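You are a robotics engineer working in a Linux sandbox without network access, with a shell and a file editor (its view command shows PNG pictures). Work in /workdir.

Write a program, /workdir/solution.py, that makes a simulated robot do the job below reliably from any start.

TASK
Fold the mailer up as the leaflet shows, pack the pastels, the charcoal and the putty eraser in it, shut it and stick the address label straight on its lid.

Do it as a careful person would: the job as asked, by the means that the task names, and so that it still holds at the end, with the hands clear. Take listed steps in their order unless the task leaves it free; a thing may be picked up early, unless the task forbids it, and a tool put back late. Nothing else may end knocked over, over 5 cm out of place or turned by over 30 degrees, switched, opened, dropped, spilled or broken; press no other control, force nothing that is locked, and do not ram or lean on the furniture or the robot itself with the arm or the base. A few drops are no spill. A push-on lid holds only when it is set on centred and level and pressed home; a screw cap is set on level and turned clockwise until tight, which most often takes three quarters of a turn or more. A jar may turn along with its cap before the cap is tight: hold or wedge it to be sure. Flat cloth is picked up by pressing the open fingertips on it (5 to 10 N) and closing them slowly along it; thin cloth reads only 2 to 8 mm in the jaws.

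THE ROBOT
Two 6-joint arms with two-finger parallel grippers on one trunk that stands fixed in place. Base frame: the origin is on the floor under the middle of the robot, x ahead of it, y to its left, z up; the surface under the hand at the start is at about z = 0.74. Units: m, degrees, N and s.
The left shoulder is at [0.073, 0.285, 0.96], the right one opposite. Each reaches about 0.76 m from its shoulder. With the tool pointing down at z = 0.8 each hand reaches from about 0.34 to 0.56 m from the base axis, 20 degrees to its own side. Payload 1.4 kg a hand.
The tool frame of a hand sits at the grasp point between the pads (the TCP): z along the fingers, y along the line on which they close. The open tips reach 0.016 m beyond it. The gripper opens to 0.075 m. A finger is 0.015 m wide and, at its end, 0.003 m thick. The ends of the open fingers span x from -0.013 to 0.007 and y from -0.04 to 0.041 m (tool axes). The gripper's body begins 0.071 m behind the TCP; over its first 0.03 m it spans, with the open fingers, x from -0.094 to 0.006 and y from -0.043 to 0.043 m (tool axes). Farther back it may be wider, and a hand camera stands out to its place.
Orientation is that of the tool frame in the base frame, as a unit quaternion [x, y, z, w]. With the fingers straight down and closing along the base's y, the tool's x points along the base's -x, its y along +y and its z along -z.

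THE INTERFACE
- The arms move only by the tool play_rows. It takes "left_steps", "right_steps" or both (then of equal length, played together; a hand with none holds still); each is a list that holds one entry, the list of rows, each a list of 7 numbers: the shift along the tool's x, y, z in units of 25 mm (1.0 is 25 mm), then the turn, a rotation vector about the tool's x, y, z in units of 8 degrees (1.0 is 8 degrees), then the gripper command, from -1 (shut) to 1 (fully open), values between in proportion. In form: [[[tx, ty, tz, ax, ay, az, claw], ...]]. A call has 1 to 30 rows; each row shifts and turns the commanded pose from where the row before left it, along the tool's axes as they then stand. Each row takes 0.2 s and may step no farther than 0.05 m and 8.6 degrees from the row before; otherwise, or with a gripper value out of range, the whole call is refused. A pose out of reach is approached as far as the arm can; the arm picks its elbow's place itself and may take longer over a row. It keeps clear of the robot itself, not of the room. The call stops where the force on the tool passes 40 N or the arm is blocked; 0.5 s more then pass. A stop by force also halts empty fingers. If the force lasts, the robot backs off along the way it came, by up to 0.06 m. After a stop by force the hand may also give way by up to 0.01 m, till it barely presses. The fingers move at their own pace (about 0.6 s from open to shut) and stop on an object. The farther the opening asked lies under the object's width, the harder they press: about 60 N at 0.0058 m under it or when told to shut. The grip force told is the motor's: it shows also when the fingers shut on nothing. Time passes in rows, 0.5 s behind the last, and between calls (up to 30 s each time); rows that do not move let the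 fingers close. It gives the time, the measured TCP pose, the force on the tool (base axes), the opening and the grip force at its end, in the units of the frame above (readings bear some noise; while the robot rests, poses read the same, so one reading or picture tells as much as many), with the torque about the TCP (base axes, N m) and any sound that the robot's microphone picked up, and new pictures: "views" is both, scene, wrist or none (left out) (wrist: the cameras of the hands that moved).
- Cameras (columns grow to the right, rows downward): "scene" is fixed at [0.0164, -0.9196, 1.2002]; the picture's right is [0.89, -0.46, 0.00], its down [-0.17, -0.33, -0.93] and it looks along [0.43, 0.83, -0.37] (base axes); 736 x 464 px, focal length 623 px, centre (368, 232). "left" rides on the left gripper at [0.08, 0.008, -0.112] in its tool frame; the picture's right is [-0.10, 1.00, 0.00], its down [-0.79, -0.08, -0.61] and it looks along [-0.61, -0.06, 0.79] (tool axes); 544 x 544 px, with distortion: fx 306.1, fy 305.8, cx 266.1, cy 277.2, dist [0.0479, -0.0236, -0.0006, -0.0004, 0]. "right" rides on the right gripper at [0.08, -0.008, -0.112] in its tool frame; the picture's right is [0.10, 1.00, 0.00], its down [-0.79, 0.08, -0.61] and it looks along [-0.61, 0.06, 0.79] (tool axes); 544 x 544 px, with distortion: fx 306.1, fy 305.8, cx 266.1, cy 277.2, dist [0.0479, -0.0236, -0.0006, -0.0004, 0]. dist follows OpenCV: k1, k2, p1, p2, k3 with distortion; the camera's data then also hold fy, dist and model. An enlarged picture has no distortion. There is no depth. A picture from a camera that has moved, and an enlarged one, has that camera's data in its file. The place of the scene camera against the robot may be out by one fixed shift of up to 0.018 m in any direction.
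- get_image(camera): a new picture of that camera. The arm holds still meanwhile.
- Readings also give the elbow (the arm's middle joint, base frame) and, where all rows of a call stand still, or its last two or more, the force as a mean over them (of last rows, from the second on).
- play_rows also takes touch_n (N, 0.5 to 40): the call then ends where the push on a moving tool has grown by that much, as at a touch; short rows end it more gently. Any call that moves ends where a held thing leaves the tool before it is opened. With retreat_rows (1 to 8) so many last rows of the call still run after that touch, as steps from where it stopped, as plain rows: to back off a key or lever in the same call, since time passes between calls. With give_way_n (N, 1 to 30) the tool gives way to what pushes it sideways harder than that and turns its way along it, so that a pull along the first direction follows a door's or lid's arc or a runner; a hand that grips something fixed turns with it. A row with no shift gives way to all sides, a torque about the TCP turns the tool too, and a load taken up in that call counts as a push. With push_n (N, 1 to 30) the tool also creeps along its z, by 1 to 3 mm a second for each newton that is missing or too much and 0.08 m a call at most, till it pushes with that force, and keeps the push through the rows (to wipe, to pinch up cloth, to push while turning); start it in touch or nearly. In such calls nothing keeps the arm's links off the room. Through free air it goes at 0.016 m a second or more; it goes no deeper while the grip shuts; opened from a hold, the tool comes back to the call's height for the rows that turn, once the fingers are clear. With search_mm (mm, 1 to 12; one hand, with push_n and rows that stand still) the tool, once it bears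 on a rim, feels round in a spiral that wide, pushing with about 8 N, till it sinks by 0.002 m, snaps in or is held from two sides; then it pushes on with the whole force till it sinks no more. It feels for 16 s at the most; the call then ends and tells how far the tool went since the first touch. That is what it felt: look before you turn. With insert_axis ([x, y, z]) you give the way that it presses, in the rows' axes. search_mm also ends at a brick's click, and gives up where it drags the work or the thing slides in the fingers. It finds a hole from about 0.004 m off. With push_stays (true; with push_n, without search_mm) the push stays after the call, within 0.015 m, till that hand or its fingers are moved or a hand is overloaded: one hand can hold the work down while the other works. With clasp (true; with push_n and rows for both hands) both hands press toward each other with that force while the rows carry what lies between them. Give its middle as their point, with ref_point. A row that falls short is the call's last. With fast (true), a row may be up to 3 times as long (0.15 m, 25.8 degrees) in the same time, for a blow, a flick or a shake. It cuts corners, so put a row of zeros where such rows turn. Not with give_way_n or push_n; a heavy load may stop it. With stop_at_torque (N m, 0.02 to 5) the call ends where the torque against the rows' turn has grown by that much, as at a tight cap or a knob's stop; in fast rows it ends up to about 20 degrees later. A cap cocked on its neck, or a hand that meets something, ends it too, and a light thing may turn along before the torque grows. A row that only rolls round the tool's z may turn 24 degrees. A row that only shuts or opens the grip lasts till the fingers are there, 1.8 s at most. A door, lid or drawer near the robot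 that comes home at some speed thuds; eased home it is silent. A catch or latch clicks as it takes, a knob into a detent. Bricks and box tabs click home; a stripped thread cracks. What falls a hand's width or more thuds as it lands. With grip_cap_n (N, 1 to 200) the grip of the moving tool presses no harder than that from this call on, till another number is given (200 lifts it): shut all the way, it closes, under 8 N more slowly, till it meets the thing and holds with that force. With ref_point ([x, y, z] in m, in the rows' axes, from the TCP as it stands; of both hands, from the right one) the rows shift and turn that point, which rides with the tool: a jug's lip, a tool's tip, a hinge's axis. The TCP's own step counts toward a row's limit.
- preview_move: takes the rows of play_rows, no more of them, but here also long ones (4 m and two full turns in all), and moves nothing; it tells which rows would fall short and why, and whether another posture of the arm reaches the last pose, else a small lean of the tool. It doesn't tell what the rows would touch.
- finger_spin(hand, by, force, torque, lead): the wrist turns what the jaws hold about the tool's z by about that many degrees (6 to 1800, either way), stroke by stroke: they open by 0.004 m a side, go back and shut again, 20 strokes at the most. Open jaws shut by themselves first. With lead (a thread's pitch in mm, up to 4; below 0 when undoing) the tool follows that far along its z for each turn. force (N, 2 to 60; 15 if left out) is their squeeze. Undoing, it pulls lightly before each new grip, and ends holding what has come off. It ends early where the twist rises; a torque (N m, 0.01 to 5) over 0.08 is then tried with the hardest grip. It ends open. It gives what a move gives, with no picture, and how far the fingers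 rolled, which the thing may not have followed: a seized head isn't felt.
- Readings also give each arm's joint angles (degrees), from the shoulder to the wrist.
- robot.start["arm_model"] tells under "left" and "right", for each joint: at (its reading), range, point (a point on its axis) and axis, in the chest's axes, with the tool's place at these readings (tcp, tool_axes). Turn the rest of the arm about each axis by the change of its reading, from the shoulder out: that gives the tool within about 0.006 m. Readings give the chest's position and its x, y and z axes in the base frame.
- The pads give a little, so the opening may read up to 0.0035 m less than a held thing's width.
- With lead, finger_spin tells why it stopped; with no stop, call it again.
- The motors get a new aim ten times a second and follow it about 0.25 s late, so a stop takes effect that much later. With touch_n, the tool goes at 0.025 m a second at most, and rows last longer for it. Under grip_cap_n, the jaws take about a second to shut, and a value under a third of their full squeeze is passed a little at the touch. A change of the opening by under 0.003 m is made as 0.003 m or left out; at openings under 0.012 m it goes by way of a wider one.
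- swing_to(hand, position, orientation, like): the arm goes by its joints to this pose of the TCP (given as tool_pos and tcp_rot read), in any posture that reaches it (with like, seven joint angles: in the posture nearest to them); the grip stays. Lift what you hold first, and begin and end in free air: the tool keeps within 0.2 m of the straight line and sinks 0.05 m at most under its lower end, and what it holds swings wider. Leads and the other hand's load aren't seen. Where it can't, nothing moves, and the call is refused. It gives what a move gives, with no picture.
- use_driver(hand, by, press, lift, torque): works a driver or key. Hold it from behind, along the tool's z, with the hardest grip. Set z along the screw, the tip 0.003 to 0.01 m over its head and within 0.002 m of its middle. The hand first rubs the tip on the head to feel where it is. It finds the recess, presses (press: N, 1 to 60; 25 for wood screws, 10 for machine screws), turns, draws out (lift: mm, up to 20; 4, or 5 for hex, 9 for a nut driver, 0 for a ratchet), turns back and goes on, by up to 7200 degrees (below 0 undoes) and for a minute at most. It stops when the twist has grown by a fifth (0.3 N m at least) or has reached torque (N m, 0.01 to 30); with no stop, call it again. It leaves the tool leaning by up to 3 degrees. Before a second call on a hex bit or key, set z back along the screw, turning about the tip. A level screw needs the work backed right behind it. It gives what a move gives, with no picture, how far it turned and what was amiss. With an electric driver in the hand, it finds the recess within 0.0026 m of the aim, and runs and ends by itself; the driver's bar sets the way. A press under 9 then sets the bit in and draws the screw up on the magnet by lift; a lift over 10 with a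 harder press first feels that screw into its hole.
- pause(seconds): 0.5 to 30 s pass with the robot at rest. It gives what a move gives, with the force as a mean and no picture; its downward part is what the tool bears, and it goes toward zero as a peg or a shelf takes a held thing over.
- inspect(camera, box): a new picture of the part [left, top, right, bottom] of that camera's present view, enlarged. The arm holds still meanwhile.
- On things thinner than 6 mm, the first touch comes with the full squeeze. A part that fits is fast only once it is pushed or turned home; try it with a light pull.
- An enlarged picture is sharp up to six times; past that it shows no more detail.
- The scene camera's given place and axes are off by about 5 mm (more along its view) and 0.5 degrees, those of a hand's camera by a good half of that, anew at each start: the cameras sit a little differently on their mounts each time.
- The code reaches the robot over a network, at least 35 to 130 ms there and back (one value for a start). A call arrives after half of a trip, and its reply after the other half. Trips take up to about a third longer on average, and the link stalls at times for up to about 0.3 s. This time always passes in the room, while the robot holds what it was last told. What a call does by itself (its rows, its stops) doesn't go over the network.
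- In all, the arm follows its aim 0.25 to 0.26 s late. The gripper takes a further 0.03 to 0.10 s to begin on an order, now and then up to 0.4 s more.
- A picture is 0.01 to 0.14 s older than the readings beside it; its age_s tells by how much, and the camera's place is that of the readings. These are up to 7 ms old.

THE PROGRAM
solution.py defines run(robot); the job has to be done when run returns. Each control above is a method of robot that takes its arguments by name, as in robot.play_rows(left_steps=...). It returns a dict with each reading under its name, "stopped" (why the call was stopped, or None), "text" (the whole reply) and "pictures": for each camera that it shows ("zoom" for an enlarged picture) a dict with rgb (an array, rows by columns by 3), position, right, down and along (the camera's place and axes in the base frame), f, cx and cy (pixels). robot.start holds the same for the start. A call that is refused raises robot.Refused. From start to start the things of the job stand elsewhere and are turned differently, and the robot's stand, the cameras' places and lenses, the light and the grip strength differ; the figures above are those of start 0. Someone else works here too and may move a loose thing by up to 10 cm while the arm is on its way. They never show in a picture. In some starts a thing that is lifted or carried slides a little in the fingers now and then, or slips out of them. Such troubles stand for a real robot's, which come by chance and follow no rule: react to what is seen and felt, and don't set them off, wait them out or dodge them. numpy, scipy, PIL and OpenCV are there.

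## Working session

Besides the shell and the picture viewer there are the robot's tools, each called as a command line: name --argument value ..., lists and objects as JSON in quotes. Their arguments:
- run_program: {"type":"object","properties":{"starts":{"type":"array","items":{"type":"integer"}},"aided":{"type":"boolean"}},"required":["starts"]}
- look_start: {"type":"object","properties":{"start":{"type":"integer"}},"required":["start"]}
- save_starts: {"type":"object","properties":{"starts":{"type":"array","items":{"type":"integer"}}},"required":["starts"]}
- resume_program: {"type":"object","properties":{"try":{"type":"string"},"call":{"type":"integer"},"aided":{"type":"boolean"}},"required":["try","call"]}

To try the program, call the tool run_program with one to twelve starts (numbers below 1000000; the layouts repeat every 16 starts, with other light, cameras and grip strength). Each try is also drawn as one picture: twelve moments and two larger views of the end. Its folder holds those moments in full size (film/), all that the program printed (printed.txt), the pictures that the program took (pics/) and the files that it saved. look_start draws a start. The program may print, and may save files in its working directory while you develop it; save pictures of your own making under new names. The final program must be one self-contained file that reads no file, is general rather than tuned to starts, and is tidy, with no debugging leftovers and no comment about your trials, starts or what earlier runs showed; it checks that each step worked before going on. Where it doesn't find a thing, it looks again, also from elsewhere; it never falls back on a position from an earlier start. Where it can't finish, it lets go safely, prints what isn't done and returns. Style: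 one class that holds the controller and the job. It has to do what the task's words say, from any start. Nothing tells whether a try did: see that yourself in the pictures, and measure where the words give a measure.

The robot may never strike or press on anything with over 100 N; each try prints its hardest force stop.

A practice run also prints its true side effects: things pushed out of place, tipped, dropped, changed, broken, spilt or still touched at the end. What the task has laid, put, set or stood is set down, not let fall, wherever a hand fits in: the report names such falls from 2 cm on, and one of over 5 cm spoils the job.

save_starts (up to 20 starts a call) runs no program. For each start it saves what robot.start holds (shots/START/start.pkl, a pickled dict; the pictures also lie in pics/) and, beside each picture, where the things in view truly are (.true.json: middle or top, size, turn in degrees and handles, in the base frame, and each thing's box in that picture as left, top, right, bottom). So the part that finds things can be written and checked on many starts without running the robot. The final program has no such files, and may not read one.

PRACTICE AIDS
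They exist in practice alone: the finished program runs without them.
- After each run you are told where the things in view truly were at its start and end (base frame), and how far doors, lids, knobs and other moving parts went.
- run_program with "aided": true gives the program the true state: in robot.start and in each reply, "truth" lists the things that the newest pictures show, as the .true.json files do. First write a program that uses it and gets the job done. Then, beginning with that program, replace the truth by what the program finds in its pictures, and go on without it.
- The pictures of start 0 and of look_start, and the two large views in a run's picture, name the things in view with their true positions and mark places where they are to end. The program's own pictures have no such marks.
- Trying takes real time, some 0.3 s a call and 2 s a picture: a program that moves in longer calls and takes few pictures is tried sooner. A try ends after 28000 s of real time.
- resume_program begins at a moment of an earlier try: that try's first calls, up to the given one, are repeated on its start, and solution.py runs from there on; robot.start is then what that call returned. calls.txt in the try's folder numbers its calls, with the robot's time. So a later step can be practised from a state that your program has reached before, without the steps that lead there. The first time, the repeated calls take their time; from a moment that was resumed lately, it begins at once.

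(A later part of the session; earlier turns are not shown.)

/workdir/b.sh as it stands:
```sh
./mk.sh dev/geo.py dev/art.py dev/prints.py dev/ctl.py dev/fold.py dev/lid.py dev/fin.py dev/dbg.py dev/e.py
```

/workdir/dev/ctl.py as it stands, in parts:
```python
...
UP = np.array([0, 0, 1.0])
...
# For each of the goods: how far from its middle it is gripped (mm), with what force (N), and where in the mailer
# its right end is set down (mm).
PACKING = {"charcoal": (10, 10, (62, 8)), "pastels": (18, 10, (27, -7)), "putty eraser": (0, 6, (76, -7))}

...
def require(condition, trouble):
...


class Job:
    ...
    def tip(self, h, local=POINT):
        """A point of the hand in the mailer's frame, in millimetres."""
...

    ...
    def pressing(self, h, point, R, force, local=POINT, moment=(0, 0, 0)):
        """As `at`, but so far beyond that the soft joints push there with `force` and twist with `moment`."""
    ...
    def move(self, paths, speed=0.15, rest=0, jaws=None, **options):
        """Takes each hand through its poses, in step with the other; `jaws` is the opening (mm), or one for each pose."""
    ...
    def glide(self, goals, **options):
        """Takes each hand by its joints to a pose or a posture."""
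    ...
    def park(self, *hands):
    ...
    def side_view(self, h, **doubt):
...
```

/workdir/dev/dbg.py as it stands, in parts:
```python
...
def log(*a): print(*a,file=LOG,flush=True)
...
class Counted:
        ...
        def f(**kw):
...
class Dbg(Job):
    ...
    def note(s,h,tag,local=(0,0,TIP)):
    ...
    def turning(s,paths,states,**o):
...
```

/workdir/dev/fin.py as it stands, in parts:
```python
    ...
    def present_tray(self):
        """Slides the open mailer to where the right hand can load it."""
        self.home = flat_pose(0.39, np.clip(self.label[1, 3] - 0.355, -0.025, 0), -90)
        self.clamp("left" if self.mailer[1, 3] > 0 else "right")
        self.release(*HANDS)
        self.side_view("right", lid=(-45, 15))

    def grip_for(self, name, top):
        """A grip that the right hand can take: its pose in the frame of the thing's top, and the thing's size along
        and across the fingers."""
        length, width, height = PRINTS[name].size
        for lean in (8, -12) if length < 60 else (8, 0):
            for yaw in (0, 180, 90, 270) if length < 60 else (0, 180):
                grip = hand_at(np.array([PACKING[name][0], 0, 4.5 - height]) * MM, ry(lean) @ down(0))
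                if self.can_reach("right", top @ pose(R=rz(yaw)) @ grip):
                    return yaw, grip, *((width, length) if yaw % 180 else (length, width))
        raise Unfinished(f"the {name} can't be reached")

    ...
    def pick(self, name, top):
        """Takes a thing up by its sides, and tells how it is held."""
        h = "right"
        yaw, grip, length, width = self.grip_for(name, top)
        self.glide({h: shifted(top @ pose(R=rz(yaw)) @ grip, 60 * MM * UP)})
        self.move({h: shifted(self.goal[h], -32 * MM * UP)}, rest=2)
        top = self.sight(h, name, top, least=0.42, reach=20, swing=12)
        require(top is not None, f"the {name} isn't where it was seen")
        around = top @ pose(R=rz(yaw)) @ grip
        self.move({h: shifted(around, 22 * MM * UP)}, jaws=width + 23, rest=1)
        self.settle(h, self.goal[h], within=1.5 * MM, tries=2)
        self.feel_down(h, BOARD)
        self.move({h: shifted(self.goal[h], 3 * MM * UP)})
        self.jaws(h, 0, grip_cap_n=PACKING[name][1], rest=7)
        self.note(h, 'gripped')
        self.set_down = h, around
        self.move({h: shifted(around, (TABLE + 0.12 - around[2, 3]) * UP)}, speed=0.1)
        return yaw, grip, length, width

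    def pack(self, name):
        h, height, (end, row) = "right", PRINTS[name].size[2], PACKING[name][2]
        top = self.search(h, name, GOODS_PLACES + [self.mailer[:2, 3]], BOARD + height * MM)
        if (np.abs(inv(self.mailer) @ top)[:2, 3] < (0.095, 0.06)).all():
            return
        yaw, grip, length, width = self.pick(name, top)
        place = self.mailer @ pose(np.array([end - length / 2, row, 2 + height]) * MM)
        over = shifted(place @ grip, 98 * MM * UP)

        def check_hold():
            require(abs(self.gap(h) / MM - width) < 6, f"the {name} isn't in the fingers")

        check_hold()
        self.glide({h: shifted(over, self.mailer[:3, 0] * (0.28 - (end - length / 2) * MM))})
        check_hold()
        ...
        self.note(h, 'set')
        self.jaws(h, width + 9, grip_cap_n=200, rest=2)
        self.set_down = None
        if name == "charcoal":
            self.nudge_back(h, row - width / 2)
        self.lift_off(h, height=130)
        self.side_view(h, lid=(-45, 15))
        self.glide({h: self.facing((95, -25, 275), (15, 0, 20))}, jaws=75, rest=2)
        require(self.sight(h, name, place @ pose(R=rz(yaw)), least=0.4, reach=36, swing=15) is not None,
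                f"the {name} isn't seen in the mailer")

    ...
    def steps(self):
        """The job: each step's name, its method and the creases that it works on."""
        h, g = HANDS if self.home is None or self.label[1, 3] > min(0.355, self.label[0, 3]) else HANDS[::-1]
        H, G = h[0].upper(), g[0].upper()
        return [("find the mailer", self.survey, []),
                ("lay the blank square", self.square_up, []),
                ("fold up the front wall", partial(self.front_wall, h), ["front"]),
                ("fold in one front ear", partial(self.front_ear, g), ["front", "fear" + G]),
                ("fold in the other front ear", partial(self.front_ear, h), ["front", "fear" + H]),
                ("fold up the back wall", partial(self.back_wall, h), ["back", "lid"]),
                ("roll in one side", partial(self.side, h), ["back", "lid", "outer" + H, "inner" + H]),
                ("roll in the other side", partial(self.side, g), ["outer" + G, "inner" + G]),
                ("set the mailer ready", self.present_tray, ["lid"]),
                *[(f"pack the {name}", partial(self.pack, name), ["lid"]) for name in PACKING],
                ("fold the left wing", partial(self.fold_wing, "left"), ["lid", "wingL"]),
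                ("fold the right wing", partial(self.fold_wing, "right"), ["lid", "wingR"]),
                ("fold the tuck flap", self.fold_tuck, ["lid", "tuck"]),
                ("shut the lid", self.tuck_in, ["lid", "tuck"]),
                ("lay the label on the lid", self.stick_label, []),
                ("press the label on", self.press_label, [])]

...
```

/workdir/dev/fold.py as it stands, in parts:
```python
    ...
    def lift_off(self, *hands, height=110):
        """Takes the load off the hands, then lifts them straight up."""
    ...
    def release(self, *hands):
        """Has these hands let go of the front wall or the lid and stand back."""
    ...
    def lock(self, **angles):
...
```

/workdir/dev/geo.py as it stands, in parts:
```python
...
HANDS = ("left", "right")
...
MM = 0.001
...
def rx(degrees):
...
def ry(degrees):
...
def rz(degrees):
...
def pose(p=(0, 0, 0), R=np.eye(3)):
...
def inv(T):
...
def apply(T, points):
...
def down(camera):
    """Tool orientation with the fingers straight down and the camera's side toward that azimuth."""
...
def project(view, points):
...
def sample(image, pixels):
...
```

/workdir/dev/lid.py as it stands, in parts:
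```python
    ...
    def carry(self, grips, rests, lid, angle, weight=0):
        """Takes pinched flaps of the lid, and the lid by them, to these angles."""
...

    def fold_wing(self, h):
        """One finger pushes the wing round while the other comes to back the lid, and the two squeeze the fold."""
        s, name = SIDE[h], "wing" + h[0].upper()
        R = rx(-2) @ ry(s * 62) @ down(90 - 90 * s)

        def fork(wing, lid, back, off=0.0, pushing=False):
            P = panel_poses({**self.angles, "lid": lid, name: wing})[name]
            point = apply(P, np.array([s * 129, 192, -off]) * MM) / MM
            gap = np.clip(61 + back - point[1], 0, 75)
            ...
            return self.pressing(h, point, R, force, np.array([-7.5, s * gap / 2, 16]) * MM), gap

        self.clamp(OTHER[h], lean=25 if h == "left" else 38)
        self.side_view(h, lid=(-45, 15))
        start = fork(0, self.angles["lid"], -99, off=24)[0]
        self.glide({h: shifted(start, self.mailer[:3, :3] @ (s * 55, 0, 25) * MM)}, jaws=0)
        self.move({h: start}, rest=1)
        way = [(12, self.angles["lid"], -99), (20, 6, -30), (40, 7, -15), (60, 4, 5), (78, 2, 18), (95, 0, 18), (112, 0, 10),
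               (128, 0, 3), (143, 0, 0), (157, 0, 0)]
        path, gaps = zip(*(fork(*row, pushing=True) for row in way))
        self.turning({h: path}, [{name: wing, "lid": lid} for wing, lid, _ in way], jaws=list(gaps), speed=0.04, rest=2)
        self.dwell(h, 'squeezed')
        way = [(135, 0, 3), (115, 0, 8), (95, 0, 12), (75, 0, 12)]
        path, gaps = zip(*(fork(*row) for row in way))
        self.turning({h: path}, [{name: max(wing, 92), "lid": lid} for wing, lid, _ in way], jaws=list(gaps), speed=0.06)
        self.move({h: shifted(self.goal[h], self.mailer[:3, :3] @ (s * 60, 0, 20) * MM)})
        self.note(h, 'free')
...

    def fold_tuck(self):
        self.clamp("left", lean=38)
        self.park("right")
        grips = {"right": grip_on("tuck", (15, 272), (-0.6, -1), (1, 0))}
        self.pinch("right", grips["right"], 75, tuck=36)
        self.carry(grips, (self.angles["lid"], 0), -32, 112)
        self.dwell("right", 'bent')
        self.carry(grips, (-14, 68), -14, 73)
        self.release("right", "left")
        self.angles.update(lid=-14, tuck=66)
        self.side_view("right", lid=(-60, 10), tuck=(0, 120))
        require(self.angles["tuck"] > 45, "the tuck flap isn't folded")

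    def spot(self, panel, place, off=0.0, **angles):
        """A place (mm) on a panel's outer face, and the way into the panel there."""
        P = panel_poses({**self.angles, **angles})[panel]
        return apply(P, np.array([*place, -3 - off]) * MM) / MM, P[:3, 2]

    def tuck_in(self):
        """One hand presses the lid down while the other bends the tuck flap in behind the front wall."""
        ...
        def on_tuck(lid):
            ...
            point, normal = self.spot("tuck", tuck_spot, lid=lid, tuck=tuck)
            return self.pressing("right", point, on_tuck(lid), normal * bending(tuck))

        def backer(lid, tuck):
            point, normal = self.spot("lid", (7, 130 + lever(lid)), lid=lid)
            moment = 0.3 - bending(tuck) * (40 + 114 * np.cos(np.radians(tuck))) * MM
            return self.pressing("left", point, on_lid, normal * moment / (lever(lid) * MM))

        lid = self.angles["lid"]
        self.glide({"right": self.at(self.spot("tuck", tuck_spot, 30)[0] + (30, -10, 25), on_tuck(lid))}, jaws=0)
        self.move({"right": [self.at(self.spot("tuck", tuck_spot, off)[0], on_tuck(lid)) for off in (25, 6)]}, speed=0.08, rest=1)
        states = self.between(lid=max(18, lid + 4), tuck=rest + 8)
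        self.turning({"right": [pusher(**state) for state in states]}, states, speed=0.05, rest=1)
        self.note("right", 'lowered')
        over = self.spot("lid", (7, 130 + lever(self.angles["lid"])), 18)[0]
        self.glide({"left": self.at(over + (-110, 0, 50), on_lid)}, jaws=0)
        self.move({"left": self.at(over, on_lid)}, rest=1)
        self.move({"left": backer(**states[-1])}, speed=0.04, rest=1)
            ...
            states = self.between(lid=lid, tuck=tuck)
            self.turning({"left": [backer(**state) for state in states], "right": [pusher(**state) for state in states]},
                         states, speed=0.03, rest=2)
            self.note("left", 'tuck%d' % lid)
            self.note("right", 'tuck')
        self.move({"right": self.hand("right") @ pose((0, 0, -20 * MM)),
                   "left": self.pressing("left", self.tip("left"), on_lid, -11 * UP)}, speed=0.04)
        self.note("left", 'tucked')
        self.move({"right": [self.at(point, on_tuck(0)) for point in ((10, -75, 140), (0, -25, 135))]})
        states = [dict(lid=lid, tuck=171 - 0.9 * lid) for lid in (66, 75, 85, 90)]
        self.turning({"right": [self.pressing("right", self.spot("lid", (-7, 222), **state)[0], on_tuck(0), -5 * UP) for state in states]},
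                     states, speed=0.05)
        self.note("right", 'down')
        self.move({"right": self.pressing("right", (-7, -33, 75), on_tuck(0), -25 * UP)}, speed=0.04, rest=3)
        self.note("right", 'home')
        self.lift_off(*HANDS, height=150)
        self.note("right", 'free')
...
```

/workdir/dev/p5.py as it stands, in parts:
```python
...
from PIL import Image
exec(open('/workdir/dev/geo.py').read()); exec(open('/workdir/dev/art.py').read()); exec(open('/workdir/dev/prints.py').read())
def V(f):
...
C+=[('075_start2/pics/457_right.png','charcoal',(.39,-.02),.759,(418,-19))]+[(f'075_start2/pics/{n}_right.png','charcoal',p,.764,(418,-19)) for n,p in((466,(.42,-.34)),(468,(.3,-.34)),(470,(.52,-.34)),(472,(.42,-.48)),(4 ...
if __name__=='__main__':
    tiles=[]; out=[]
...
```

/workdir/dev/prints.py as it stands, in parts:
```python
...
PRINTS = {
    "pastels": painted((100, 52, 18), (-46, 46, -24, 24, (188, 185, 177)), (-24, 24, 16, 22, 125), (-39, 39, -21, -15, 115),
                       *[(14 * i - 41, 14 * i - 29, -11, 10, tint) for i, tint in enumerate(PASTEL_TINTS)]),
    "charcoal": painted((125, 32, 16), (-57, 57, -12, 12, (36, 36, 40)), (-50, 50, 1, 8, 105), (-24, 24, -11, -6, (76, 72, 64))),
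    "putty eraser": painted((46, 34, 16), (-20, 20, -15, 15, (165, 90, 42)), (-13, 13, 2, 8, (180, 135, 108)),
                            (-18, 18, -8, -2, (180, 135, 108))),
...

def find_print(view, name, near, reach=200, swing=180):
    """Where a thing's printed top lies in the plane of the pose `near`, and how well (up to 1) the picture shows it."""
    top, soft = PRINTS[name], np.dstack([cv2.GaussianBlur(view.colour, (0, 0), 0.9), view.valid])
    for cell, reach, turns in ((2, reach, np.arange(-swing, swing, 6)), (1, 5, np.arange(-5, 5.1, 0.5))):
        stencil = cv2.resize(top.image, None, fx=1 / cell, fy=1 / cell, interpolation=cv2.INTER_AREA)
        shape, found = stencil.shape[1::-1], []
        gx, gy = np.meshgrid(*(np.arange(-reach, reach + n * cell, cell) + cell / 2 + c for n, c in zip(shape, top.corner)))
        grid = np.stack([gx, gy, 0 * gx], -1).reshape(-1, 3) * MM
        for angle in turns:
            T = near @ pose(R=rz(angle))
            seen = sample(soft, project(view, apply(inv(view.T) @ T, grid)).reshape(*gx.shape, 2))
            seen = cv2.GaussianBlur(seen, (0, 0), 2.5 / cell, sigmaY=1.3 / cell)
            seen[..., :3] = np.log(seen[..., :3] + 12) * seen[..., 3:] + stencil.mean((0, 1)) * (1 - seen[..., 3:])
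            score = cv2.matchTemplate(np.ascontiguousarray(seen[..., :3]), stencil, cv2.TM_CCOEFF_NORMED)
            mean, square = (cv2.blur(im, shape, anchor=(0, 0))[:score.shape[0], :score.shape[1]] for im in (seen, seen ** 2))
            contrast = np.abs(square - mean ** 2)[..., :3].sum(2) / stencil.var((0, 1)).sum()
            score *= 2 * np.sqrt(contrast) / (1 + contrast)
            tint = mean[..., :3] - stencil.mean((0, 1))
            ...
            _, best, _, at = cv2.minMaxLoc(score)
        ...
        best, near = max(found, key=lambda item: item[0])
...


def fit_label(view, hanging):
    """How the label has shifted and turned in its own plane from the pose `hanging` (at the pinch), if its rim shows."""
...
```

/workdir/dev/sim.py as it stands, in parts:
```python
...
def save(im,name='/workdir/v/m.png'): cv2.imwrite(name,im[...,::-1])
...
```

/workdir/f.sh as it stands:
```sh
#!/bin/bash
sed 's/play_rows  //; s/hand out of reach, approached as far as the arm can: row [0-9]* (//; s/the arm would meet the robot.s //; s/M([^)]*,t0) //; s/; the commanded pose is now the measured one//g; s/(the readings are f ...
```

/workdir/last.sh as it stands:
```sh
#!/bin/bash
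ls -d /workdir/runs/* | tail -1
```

View /workdir/v/m.png

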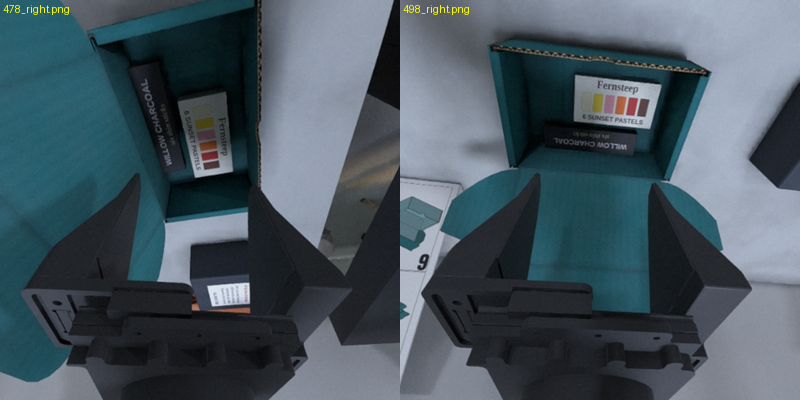

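```bash
cd /workdir; python3 - <<'E'
s=open('dev/prints.py').read()
a=s.index('def find_print('); b=s.index('def fit_label(')
s=s[:a]+'''def likeness(seen, stencil):
    """How well (up to 1) the stencil fits at each place, whatever shade or glare spreads over it."""
    rows, columns = stencil.shape[:2]
    v, u = np.mgrid[-1:1:rows * 1j, -1:1:columns * 1j].reshape(2, -1)
    slopes = np.linalg.qr(np.c_[u ** 0, u, v, u * u])[0].T[1:].reshape(-1, rows, columns).astype("f4")
    pattern = stencil - stencil.mean((0, 1)) - sum(k * (k * stencil.mean(2)).sum() for k in slopes)[..., None]
    overlap = cv2.matchTemplate(np.ascontiguousarray(seen[..., :3]), pattern, cv2.TM_CCORR)
    mean, square = (cv2.blur(im, (columns, rows), anchor=(0, 0))[:len(overlap), :len(overlap[0])] for im in (seen, seen ** 2))
    energy = (square - mean ** 2)[..., :3].sum(2) * rows * columns
    energy -= 3 * sum(cv2.matchTemplate(seen[..., :3].mean(2), k, cv2.TM_CCORR) ** 2 for k in slopes)
    tint = mean[..., :3] - stencil.mean((0, 1))
    unlike = 0.6 * np.ptp(tint, axis=2) + 0.3 * np.maximum(np.abs(tint[..., 1]) - 0.3, 0) + (mean[..., 3] < 0.8)
    return 2 * overlap / (energy + (pattern ** 2).sum()) - unlike


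def find_print(view, name, near, reach=200, swing=180):
    """Where a thing's printed top lies in the plane of the pose `near`, and how well (up to 1) the picture shows it."""
    top, soft = PRINTS[name], np.dstack([cv2.GaussianBlur(view.colour, (0, 0), 0.9), view.valid])
    for cell, reach, turns in ((2, reach, np.arange(-swing, swing, 6)), (1, 5, np.arange(-5, 5.1, 0.5))):
        stencil, found = cv2.resize(top.image, None, fx=1 / cell, fy=1 / cell, interpolation=cv2.INTER_AREA), []
        gx, gy = np.meshgrid(*(np.arange(-reach, reach + n * cell, cell) + cell / 2 + c
                               for n, c in zip(stencil.shape[1::-1], top.corner)))
        grid = np.stack([gx, gy, 0 * gx], -1).reshape(-1, 3) * MM
        for angle in turns:
            T = near @ pose(R=rz(angle))
            seen = sample(soft, project(view, apply(inv(view.T) @ T, grid)).reshape(*gx.shape, 2))
            seen = cv2.GaussianBlur(seen, (0, 0), 2.5 / cell, sigmaY=1.3 / cell)
            seen[..., :3] = np.log(seen[..., :3] + 12) * seen[..., 3:] + stencil.mean((0, 1)) * (1 - seen[..., 3:])
            _, best, _, at = cv2.minMaxLoc(likeness(seen, stencil))
            found.append((best, T @ pose(np.r_[np.multiply(at, cell) - reach, 0] * MM)))
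        best, near = max(found, key=lambda item: item[0])
    return near, best


'''+s[b:]
open('dev/prints.py','w').write(s)
s=open('dev/p5.py').read()
s=s.replace("if __name__","F=sorted(glob.glob(R+'076_start2/pics/*.png'))\nC+=[(f[len(R):],'pastels',p,.76,(371,3)) for f,p in zip(F[9:10]+F[11:18],[(.38,0),(.42,-.34),(.3,-.34),(.52,-.34),(.42,-.48),(.3,-.48),(.42,-.22),(.38,0)])]\nif __name__")
open('dev/p5.py','w').write(s)
E
time python3 dev/p5.py
```

```text
la03:0.58 la03:0.81 la03:0.34x la03:0.88 la03:0.89 la03:0.67 ch416:0.53x pa416:0.97 pu416:0.32x ch418:0.94 pa418:0.56 pu418:0.94 ch422:0.84 pa422:0.73 pu422:0.71 ch437:0.91 pa437:0.49 pu437:0.37x ch457:0.86 ch466:0.52x ch468:0.49x ch470:0.55x ch472:0.51x ch474:0.53x pa478:0.73 pa486:0.31x pa488:0.45x pa490:0.38x pa492:0.29x pa494:0.37x pa496:0.33x pa498:0.82
real	0m31.212s
user	0m32.707s
sys	0m0.135s
```

```bash
cd /workdir; sed -i 's/least=0.42/least=0.5/; s/least=0.4,/least=0.45,/' dev/fin.py; ./b.sh
```

```text
built
```

resume_program --try "074_start2" --call 364 --aided true

```text
start 2: the program ran to its end; ended at 1306 s after 184 calls; force stops 1, the hardest at 52 N; side effects: none; picture: runs/077_start2/film.png
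truly, at the start (base frame, m): mailer middle [0.336, -0.048, 0.741], turned -62.0 degrees; pastels middle [0.386, -0.415, 0.757], turned -84.0 degrees; mailer inside top [0.34, -0.046, 0.743], turned -62.0 degrees; charcoal middle [0.311, -0.418, 0.756], turned -90.0 degrees; putty eraser middle [0.248, -0.431, 0.756], turned -79.0 degrees; label middle [0.348, 0.28, 0.815], turned -90.0 degrees; mailer front wall middle [0.253, -0.093, 0.741], turned to 0.0 degrees (shut 90.0, open 0.0); mailer left front ear middle [0.197, 0.015, 0.741], turned to -0.0 degrees (shut 90.0, open 0.0); mailer left outer wall middle [0.273, 0.07, 0.741], turned to -0.0 degrees (shut 90.0, open 0.0); mailer left wall top middle [0.254, 0.104, 0.741], turned to 0.0 degrees (shut 90.0, open 0.0); mailer back wall middle [0.42, -0.003, 0.741], turned to -0.0 degrees (shut 90.0, open 0.0); mailer left back ear middle [0.361, 0.103, 0.741], turned to 0.0 degrees (shut 90.0, open 0.0); mailer left inner wall middle [0.236, 0.138, 0.741], turned to 0.0 degrees (shut 90.0, open 0.0); mailer right front ear middle [0.312, -0.199, 0.741], turned to -0.0 degrees (shut 90.0, open 0.0); mailer right outer wall middle [0.4, -0.166, 0.741], turned to -0.0 degrees (shut 90.0, open 0.0); picking board middle [0.321, -0.418, 0.744], turned -87.0 degrees
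truly, at the end (base frame, m): mailer middle [0.388, -0.004, 0.741], turned -92.0 degrees; pastels middle [0.379, 0.019, 0.752], turned 88.0 degrees; mailer inside top [0.392, -0.004, 0.743], turned -92.0 degrees; charcoal middle [0.429, -0.008, 0.751], turned -92.0 degrees; putty eraser middle [0.375, -0.058, 0.751], turned 91.0 degrees; label middle [0.348, 0.28, 0.815], turned -90.0 degrees; mailer tuck flap middle [0.333, -0.002, 0.796], turned to 95.6 degrees (shut 90.0, open 0.0); mailer front wall middle [0.328, -0.001, 0.777], turned to 89.5 degrees (shut 90.0, open 0.0); mailer right front ear middle [0.351, -0.098, 0.776], turned to 89.6 degrees (shut 90.0, open 0.0); mailer right lid wing middle [0.383, -0.087, 0.794], turned to 99.1 degrees (shut 90.0, open 0.0); mailer right wall top middle [0.384, -0.099, 0.813], turned to 87.0 degrees (shut 90.0, open 0.0); mailer right inner wall middle [0.384, -0.095, 0.778], turned to 92.4 degrees (shut 90.0, open 0.0); mailer lid middle [0.391, -0.004, 0.82], turned to 82.9 degrees (shut 90.0, open 0.0); mailer right outer wall middle [0.383, -0.102, 0.777], turned to 89.6 degrees (shut 90.0, open 0.0); mailer right back ear middle [0.417, -0.1, 0.776], turned to 89.5 degrees (shut 90.0, open 0.0); mailer left lid wing middle [0.39, 0.08, 0.794], turned to 95.7 degrees (shut 90.0, open 0.0)
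truly, parts that move: mailer front wall turns from 90 (shut) to 0 (open) degrees: 0 at the start, 0 to 89.9 on the way, 89.5 at the end; mailer left front ear turns from 90 (shut) to 0 (open) degrees: -0 at the start, -0 to 89.6 on the way, 89.5 at the end; mailer left outer wall turns from 90 (shut) to 0 (open) degrees: -0 at the start, -0 to 89.6 on the way, 89.6 at the end; mailer left wall top turns from 90 (shut) to 0 (open) degrees: 0 at the start, 0 to 88.9 on the way, 88.9 at the end; mailer back wall turns from 90 (shut) to 0 (open) degrees: -0 at the start, -0 to 91.1 on the way, 88.9 at the end; mailer left back ear turns from 90 (shut) to 0 (open) degrees: 0 at the start, 0 to 90 on the way, 89.5 at the end; mailer left inner wall turns from 90 (shut) to 0 (open) degrees: 0 at the start, 0 to 90.8 on the way, 90.5 at the end; mailer right front ear turns from 90 (shut) to 0 (open) degrees: -0 at the start, -0 to 89.8 on the way, 89.6 at the end
Trouble: the lid's left wing isn't folded in
Trouble: stopped in row 8 (right hand): the force on the tool passed its limit at 52 N (the readings are from after the stop); the commanded pose is now the measured one
Trouble: an arm fell short of its aim
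```

```bash
cd /workdir; sed -n '/^425/,$p' $(./last.sh)/log.txt | ./f.sh 150
```

```text
(no output)
```

```bash
cd /workdir; sed -n '/===== 11/,$p' $(./last.sh)/log.txt | ./f.sh 150
```

```text
===== 11 pack the putty eraser call 426 t 966.2 01:26:49
428 SIGHT putty eraser 0.30 340,-425,-178 true 248,-431,756,-79,0
430 SIGHT putty eraser 0.95 245,-436,-80 true 248,-431,756,-79,0
434 SIGHT putty eraser 0.92 248,-440,-80 true 248,-431,756,-79,0
441 gripped r p 415.4,-145.1,9.1 d -1,1,-0 F 0,1,1 g34 
444 over r p 52.1,-7.5,102.4 d 1,1,2 F 4,-5,-1 g34 lid=-22
448 set r p 53.8,-8.3,5.7 d 0,2,2 F 0,-2,-1 g34 
452 SEE r 0.81/284 mv 0.2,0.3,-0.0 err 7,7,-2 lid=-23
454 SIGHT putty eraser 0.70 380,-84,92 true 375,-76,751,92,0
===== 12 fold the left wing call 454 t 1011.3 01:27:29
458 pinched r p 43.7,-61.6,47.7 d 1,2,-0 F 0,-0,1 g3 
460 clamped r p 47.5,-61.6,45.4 d 16,-10,-10 F 3,-2,24 g3 
462 SEE l 0.74/226 mv 0.9,-3.2,0.2 err 7,6,-2 lid=-22
466 squeezed l p -58.6,48.8,127.5 d 4,-5,6 F -3,-4,2 g19 lid=4 wingL=23
468 free l p -163.4,48.8,137.9 d 1,-2,9 F 2,-6,-0 g52 wingL=16
471 SEE l 0.84/257 mv 4.7,3.8,-1.1 err 9,7,-1 lid=-3 wingL=16
471 TROUBLE the lid's left wing isn't folded in ['fold_wing:1525', 'require:693']
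474 SEE l 0.83/241 mv -0.7,0.3,0.1 err 8,7,-1 lid=-3 wingL=16
476 clamped r p 49.7,-61.0,45.4 d 14,-11,-10 F 1,-0,21 g3 lid=-4
478 SEE l 0.85/259 mv 9.3,1.5,-2.0 err 9,6,-1 lid=-3
482 squeezed l p -48.5,49.6,126.4 d 3,-1,7 F -2,-5,0 g18 lid=-2 wingL=160
484 free l p -163.8,51.5,139.1 d 1,-5,8 F 1,-4,0 g52 back=90 wingL=96
487 SEE l 0.81/238 mv -0.0,-0.5,-0.0 err 9,7,-1 lid=-4 wingL=98
===== 13 fold the right wing call 487 t 1124.6 01:31:53
494 pinched l p -45.3,-61.4,43.8 d 0,2,4 F -3,-2,1 g2 fearL=90 lid=-6
496 clamped l p -44.7,-59.6,40.2 d -25,-10,-11 F 3,0,13 g2 M(0.383,-0.023,0.743,-90.0,t1) front=89
498 SEE r 0.86/189 mv 4.0,-4.0,-0.7 err 6,4,-1 lid=-4
502 squeezed r p 50.3,51.5,131.1 d -4,-1,2 F 2,1,2 g17 M(0.382,-0.022,0.743,-90.0,t1) lid=-1 wingR=161
504 free r p 162.3,49.9,147.1 d 1,-4,0 F -2,-5,0 g52 front=88 wingR=96
507 SEE r 0.82/205 mv -1.4,1.4,-0.5 err 5,5,-1 lid=-2 wingR=97
===== 14 fold the tuck flap call 507 t 1193.5 01:33:53
511 pinched r p 15.6,46.0,204.1 d 0,3,6 F -3,4,2 g2 back=90 lid=3 tuck=28
512 carried r p 15.6,93.7,173.8 d 8,-12,-48 F -4,2,10 g2 lid=-27 tuck=108
513 bent r p 15.4,93.3,175.4 d 9,-11,-50 F -2,2,11 g2 
514 carried r p 15.1,67.2,196.0 d 1,-3,0 F 2,0,0 g2 lid=-11 tuck=70
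522 SEE r 0.82/255 mv -5.5,0.8,-0.6 err 3,6,-1 lid=-6 tuck=64
===== 15 shut the lid call 522 t 1250.1 01:35:35
525 lowered r p -5.4,-17.0,181.4 d 1,-1,1 F -2,3,1 g0 back=91 front=89 lid=17 tuck=74
528 backed l p 6.8,42.6,118.1 d -1,-6,7 F -1,1,-1 g0 lid=16 tuck=77
529 tuck42 l p 5.2,35.2,96.1 d -0,-2,1 F -0,0,3 g0 lid=40 tuck=82
529 tuck r p -5.7,-54.9,140.0 d 3,0,-2 F -0,-0,4 g0 
530 tuck43 l p 6.1,36.5,91.7 d -8,-28,-2 F -1,6,6 g0 back=90 lid=41 tuck=115
530 tuck r p -1.3,-37.8,121.4 d 6,10,5 F 2,-11,6 g0 
531 tuck66 l p 6.2,31.2,82.9 d -11,-19,-6 F -1,6,11 g0 lid=67
531 tuck r p 0.6,-47.5,78.2 d 1,15,19 F 0,-6,2 g0 
532 tuck68 l p 7.3,33.4,84.8 d -5,-10,-1 F 0,5,6 g0 lid=66 tuck=112
532 tuck r p 0.3,-50.0,81.8 d 1,4,6 F -1,-2,-1 g0 
533 tucked l p 6.2,32.8,77.8 d -11,-1,-7 F 0,3,13 g0 lid=81 tuck=97
535 down r p 0.6,-30.9,82.0 d -1,-10,-13 F 7,-11,27 g0 lid=82 tuck=96
   # 536 play_rows stopped in row 8 (right hand): the force on the tool passed its limit at 52 N  stopped in row 8 (right hand): the force on the tool
536 TROUBLE stopped in row 8 (right hand): the force on the tool passed its limit at 52 N  ['tuck_in:1592', 'move:805', 'go_on:816']
546 SEE r 0.83/247 mv 2.6,3.1,-1.8 err 5,9,-1 lid=83 tuck=90(95) wingR=95(99)
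   # 548 right row 1: body; short by 0.013 m and 0.0 degrees)
548 TROUBLE an arm fell short of its aim ['tuck_in:1569', 'move:805', 'go_on:816']
EXC SystemError('troubles') ['exp:1958', 'run:1838', 'attempt:1805', 'tried:1800', 'troubled:1878']
```

```bash
cd /workdir; F=($(ls runs/077_start2/pics/*.png)); ls runs/077_start2/film | tr '\n' ' '; python3 - <<E
from PIL import Image
import glob
a=Image.open('${F[-1]}').crop((150,60,400,310)).resize((500,500),Image.LANCZOS)
b=Image.open('runs/077_start2/film.png'); print(b.size)
w,h=b.size; b=b.crop((0,int(h*.58),w,h)); b=b.resize((int(b.size[0]*500/b.size[1]),500))
W=Image.new('RGB',(500+b.size[0],500)); W.paste(a,(0,0)); W.paste(b,(500,0)); W=W.resize((1400,int(1400*500/W.size[0])),Image.LANCZOS); W.save('v/m.png')
E
grep -E 'tucked|down|home|free' runs/062*/log.txt | tail -5 | ./f.sh; sed -n 128,150p dev/geo.py
```

```text
00_867s.png 01_914s.png 02_914s.png 03_962s.png 04_1015s.png 05_1071s.png 06_1071s.png 07_1127s.png 08_1190s.png 09_1253s.png 10_1253s.png 11_1306s.png (1280, 1000)
335 down r p 1.0,-37.5,70.7 d -1,-4,-3 F 1,-0,5 g0 lid=91 tuck=88
336 home r p 7.2,-40.8,60.9 d 24,-37,-26 F 1,-5,23 g0 
337 home r p 7.2,-40.7,60.9 d 24,-37,-26 F 1,-4,24 g0 
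338 free r p 3.1,-36.1,149.5 d 4,-5,0 F -1,-1,-2 g0 
CK home call 344 t 965.1
        "base": (None, (0, 0), (1, 0), mirrored([(98.3, -59), (98.3, 59)])),
        "front": ("base", (0, -59), (-1, 0),
                  mirrored([(0, -118), (8, -121.3), (11.2, -129.3), (95, -129.3), (95, -59)])[:-1]),
        "back": ("base", (0, 59), (1, 0), mirrored([(95, 59), (95, 129), (87.3, 129), (87.3, 130.1)])),
        "lid": ("back", (0, 130.1), (1, 0), mirrored([(87.3, 130.1), (87.3, 244.3)])),
        "tuck": ("lid", (0, 244.3), (1, 0),
                 mirrored([(82.2, 244.3), (82.1, 287), (79.6, 297.2), (73.2, 304.4), (66, 307.7), (58, 308.4)])),
    }
    for side, tag in ((1, "R"), (-1, "L")):
        for name, parent, x, shape in (
                ("fear", "front", 95, [(x, -y) for x, y in ear]),
                ("bear", "back", 95, ear),
                ("outer", "base", 98.3, [(98.3, -60.2), (169.3, -60.2), (169.3, 60.2), (98.3, 60.2)]),
                ("top", "outer" + tag, 169.3, [(169.3, -56.2), (176, -56), (176, 56), (169.3, 56.2)]),
                ("inner", "top" + tag, 176, inner + [(x, -y) for x, y in inner[::-1]]),
                ("wing", "lid", 87.1, wing)):
            parts[name + tag] = (parent, (side * x, 0), (0, -side), [(side * u, v) for u, v in shape])
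    panels = {}
    for name, (parent, pivot, axis, shape) in parts.items():
        shape = np.array(shape, float) * MM
        if cv2.contourArea(shape.astype("f4"), oriented=True) < 0:
            shape = shape[::-1]
        on_crease = shape[np.abs((shape - np.array(pivot) * MM) @ (axis[1], axis[0])) < MM / 10] @ axis
```

View /workdir/v/m.png

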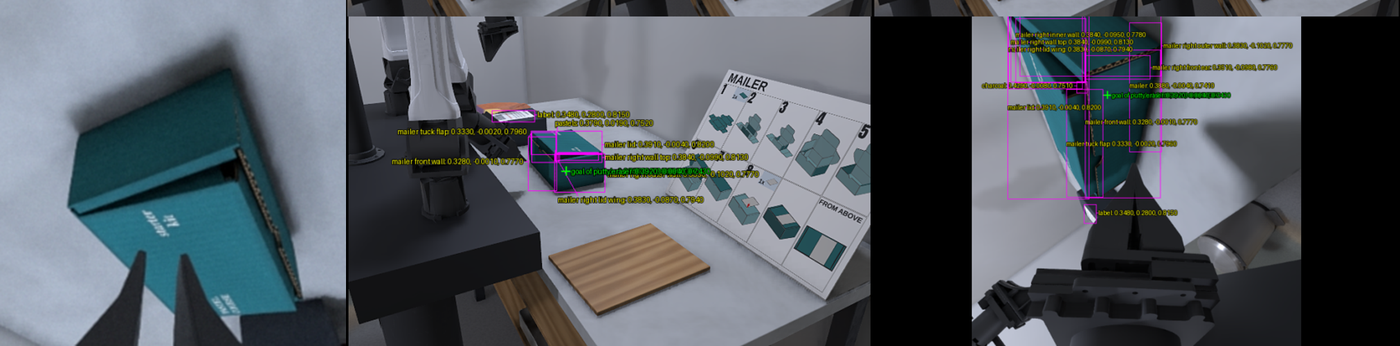

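```bash
cd /workdir; python3 - <<'E'
s=open('dev/lid.py').read()
s=s.replace("(128, 0, 3), (143, 0, 0), (157, 0, 0)]","(128, 0, 3), (140, 0, 0), (151, 0, 0)]")
s=s.replace('''        self.carry(grips, (-14, 68), -14, 73)
        self.release("right", "left")
        self.angles.update(lid=-14, tuck=66)
        self.side_view("right", lid=(-60, 10), tuck=(0, 120))''','''        self.carry(grips, (-6, 68), -3, 73)
        self.release("right")
        self.angles.update(lid=-3, tuck=66)
        self.side_view("right", lid=(-60, 20), tuck=(0, 120))''')
s=s.replace('''        lid = self.angles["lid"]
        self.glide({"right": self.at(self.spot(''','''        self.release(*HANDS)
        self.park("left")
        self.side_view("right", lid=(-30, 70))
        lid = self.angles["lid"]
        self.glide({"right": self.at(self.spot(''')
a=s.index('        self.move({"right": [self.at(point, on_tuck(0)) for point in')
s=s[:a]+'''        self.move({"right": self.at((10, -75, 140), on_tuck(0))})

    def shut(self):
        if self.angles["lid"] < 72:
            self.tuck_in()
        R, states = rx(27) @ ry(25) @ down(0), [dict(lid=lid, tuck=171 - 0.9 * lid) for lid in (66, 75, 85, 90)]
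        self.glide({"right": self.at((0, -25, 135), R)}, jaws=0)
        self.turning({"right": [self.pressing("right", self.spot("lid", (-7, 222), **state)[0], R, -5 * UP) for state in states]},
                     states, speed=0.05)
        self.note("right", 'down')
        self.move({"right": self.pressing("right", self.tip("right"), R, -18 * UP)}, speed=0.04, rest=3)
        self.note("right", 'home')
        self.lift_off(*(h for h in HANDS if self.tip(h)[2] < 150), height=150)
        self.park("left")
        self.angles.update(lid=91.5, tuck=88, wingL=92, wingR=92)
        self.side_view("right", lid=(0, 95))
        require(self.angles["lid"] > 86, "the lid doesn't stay shut")
        self.lock(back=90.5, lid=91, tuck=88, wingL=92, wingR=92)
'''
a=s.index('    def fold_wing('); b=s.index('    def fold_tuck('); c=s.index('    def spot(')
s=s[:a]+s[b:c]+s[a:b]+s[c:]
open('dev/lid.py','w').write(s)
s=open('dev/fin.py').read()
s=s.replace('''                ("fold the left wing", partial(self.fold_wing, "left"), ["lid", "wingL"]),
                ("fold the right wing", partial(self.fold_wing, "right"), ["lid", "wingR"]),
                ("fold the tuck flap", self.fold_tuck, ["lid", "tuck"]),
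                ("shut the lid", self.tuck_in,''','''                ("fold the tuck flap", self.fold_tuck, ["lid", "tuck"]),
                ("fold the right wing", partial(self.fold_wing, "right"), ["lid", "wingR"]),
                ("fold the left wing", partial(self.fold_wing, "left"), ["lid", "wingL"]),
                ("shut the lid", self.shut,''')
s=s.replace("(0, 180, 90, 270) if length < 60","(90, 270, 0, 180) if length < 60").replace("end - length / 2","end + length / 2")
open('dev/fin.py','w').write(s)
s=open('dev/ctl.py').read()
s=s.replace("its right end is set down","its left end is set down").replace("(10, 10, (62, 8))","(10, 10, (-63, 8))").replace("(18, 10, (27, -7))","(18, 10, (-73, -7))").replace("(0, 6, (76, -7))","(0, 6, (30, -7))")
open('dev/ctl.py','w').write(s)
E
./b.sh; python3 dev/t8.py 11 17 2>&1 | cut -c1-130 | grep -v 'body 4[01]' | tr '\n' ';' | sed 's/  */ /g; s/([^)]*)//g' | cut -c1-2500;  CARD=6 python3 dev/t8.py 12 14 2 2>&1 | cut -c1-130
```

```text
built
0 ; body 31 feel_down:1066<pick<pack r; body 31 feel_down:1067<pick<pack r; body 34 pick:1081<pack r; body 34 jaws:281<pick<pack r; feeder 7 take_label:1145<stick_label l;1 ; feeder 7 take_label:1145<stick_label l;2 ; body 24 feel_down:1066<pick<pack r; body 24 feel_down:1067<pick<pack r; body 27 pick:1081<pack r; body 27 jaws:281<pick<pack r; feeder 7 take_label:1145<stick_label l;3 ; feeder 7 take_label:1145<stick_label l;4 ; body 27 feel_down:1066<pick<pack r; body 27 feel_down:1067<pick<pack r; body 30 pick:1081<pack r; body 30 jaws:281<pick<pack r; feeder 7 take_label:1145<stick_label l;5 ; body 24 feel_down:1066<pick<pack r; body 24 feel_down:1067<pick<pack r; body 27 pick:1081<pack r; body 27 jaws:281<pick<pack r; body 24 take_label:1142<stick_label l; body 29 take_label:1145<stick_label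 l; feeder 7 take_label:1145<stick_label l;6 ; body 28 feel_down:1066<pick<pack r; body 28 feel_down:1067<pick<pack r; body 31 pick:1081<pack r; body 31 jaws:281<pick<pack r; feeder 7 take_label:1145<stick_label l;7 ; feeder 7 take_label:1145<stick_label l;8 ; feeder 7 take_label:1145<stick_label l;9 ; feeder 7 take_label:1145<stick_label l;10 ; body 24 feel_down:1066<pick<pack r; body 24 feel_down:1067<pick<pack r; body 27 pick:1081<pack r; body 27 jaws:281<pick<pack r; body 24 take_label:1142<stick_label l; body 29 take_label:1145<stick_label l; feeder 7 take_label:1145<stick_label l;11 ; body 37 feel_down:1066<pick<pack r; body 37 feel_down:1067<pick<pack r; body 39 pick:1081<pack r; body 39 jaws:281<pick<pack r; feeder 7 take_label:1145<stick_label l;12 ; body 24 feel_down:1066<pick<pack r; body 24 feel_down:1067<pick<pack r; body 27 pick:1081<pack r; body 27 jaws:281<pick<pack r; body 24 take_label:1142<stick_label l; body 29 take_label:1145<stick_label l; feeder 7 take_label:1145<stick_label l;13 ; feeder 7 take_label:1145<stick_label l;14 ; feeder 7 take_label:1145<stick_label l;15 ; body 24 feel_down:1066<pick<pack r; body 24 feel_down:1067<pick<pack r; body 27 pick:1081<pack r; body 27 jaws:281<pick<pack r; body 24 take_label:1142<stick_label l; body 29 take_label:1145<stick_label l; feeder 7 take_label:1145<stick_label l;
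2 (0.336, -0.048, -61.728)
   card -11 pinch:590<clamp<fold_tuck l front
   card -11 clamp:638<fold_tuck l front
   card -11 clamp:639<fold_tuck l front
   card -14 pinch:590<fold_tuck r tuck
   card -14 carry:924<fold_tuck r tuck
   card -21 fold_wing:962 l wingL
   card 0 fold_wing:966 r wingR
   card -9 pinch:590<clamp<fold_wing r front
   card -9 clamp:638<fold_wing r front
   card -9 clamp:639<fold_wing r front
```

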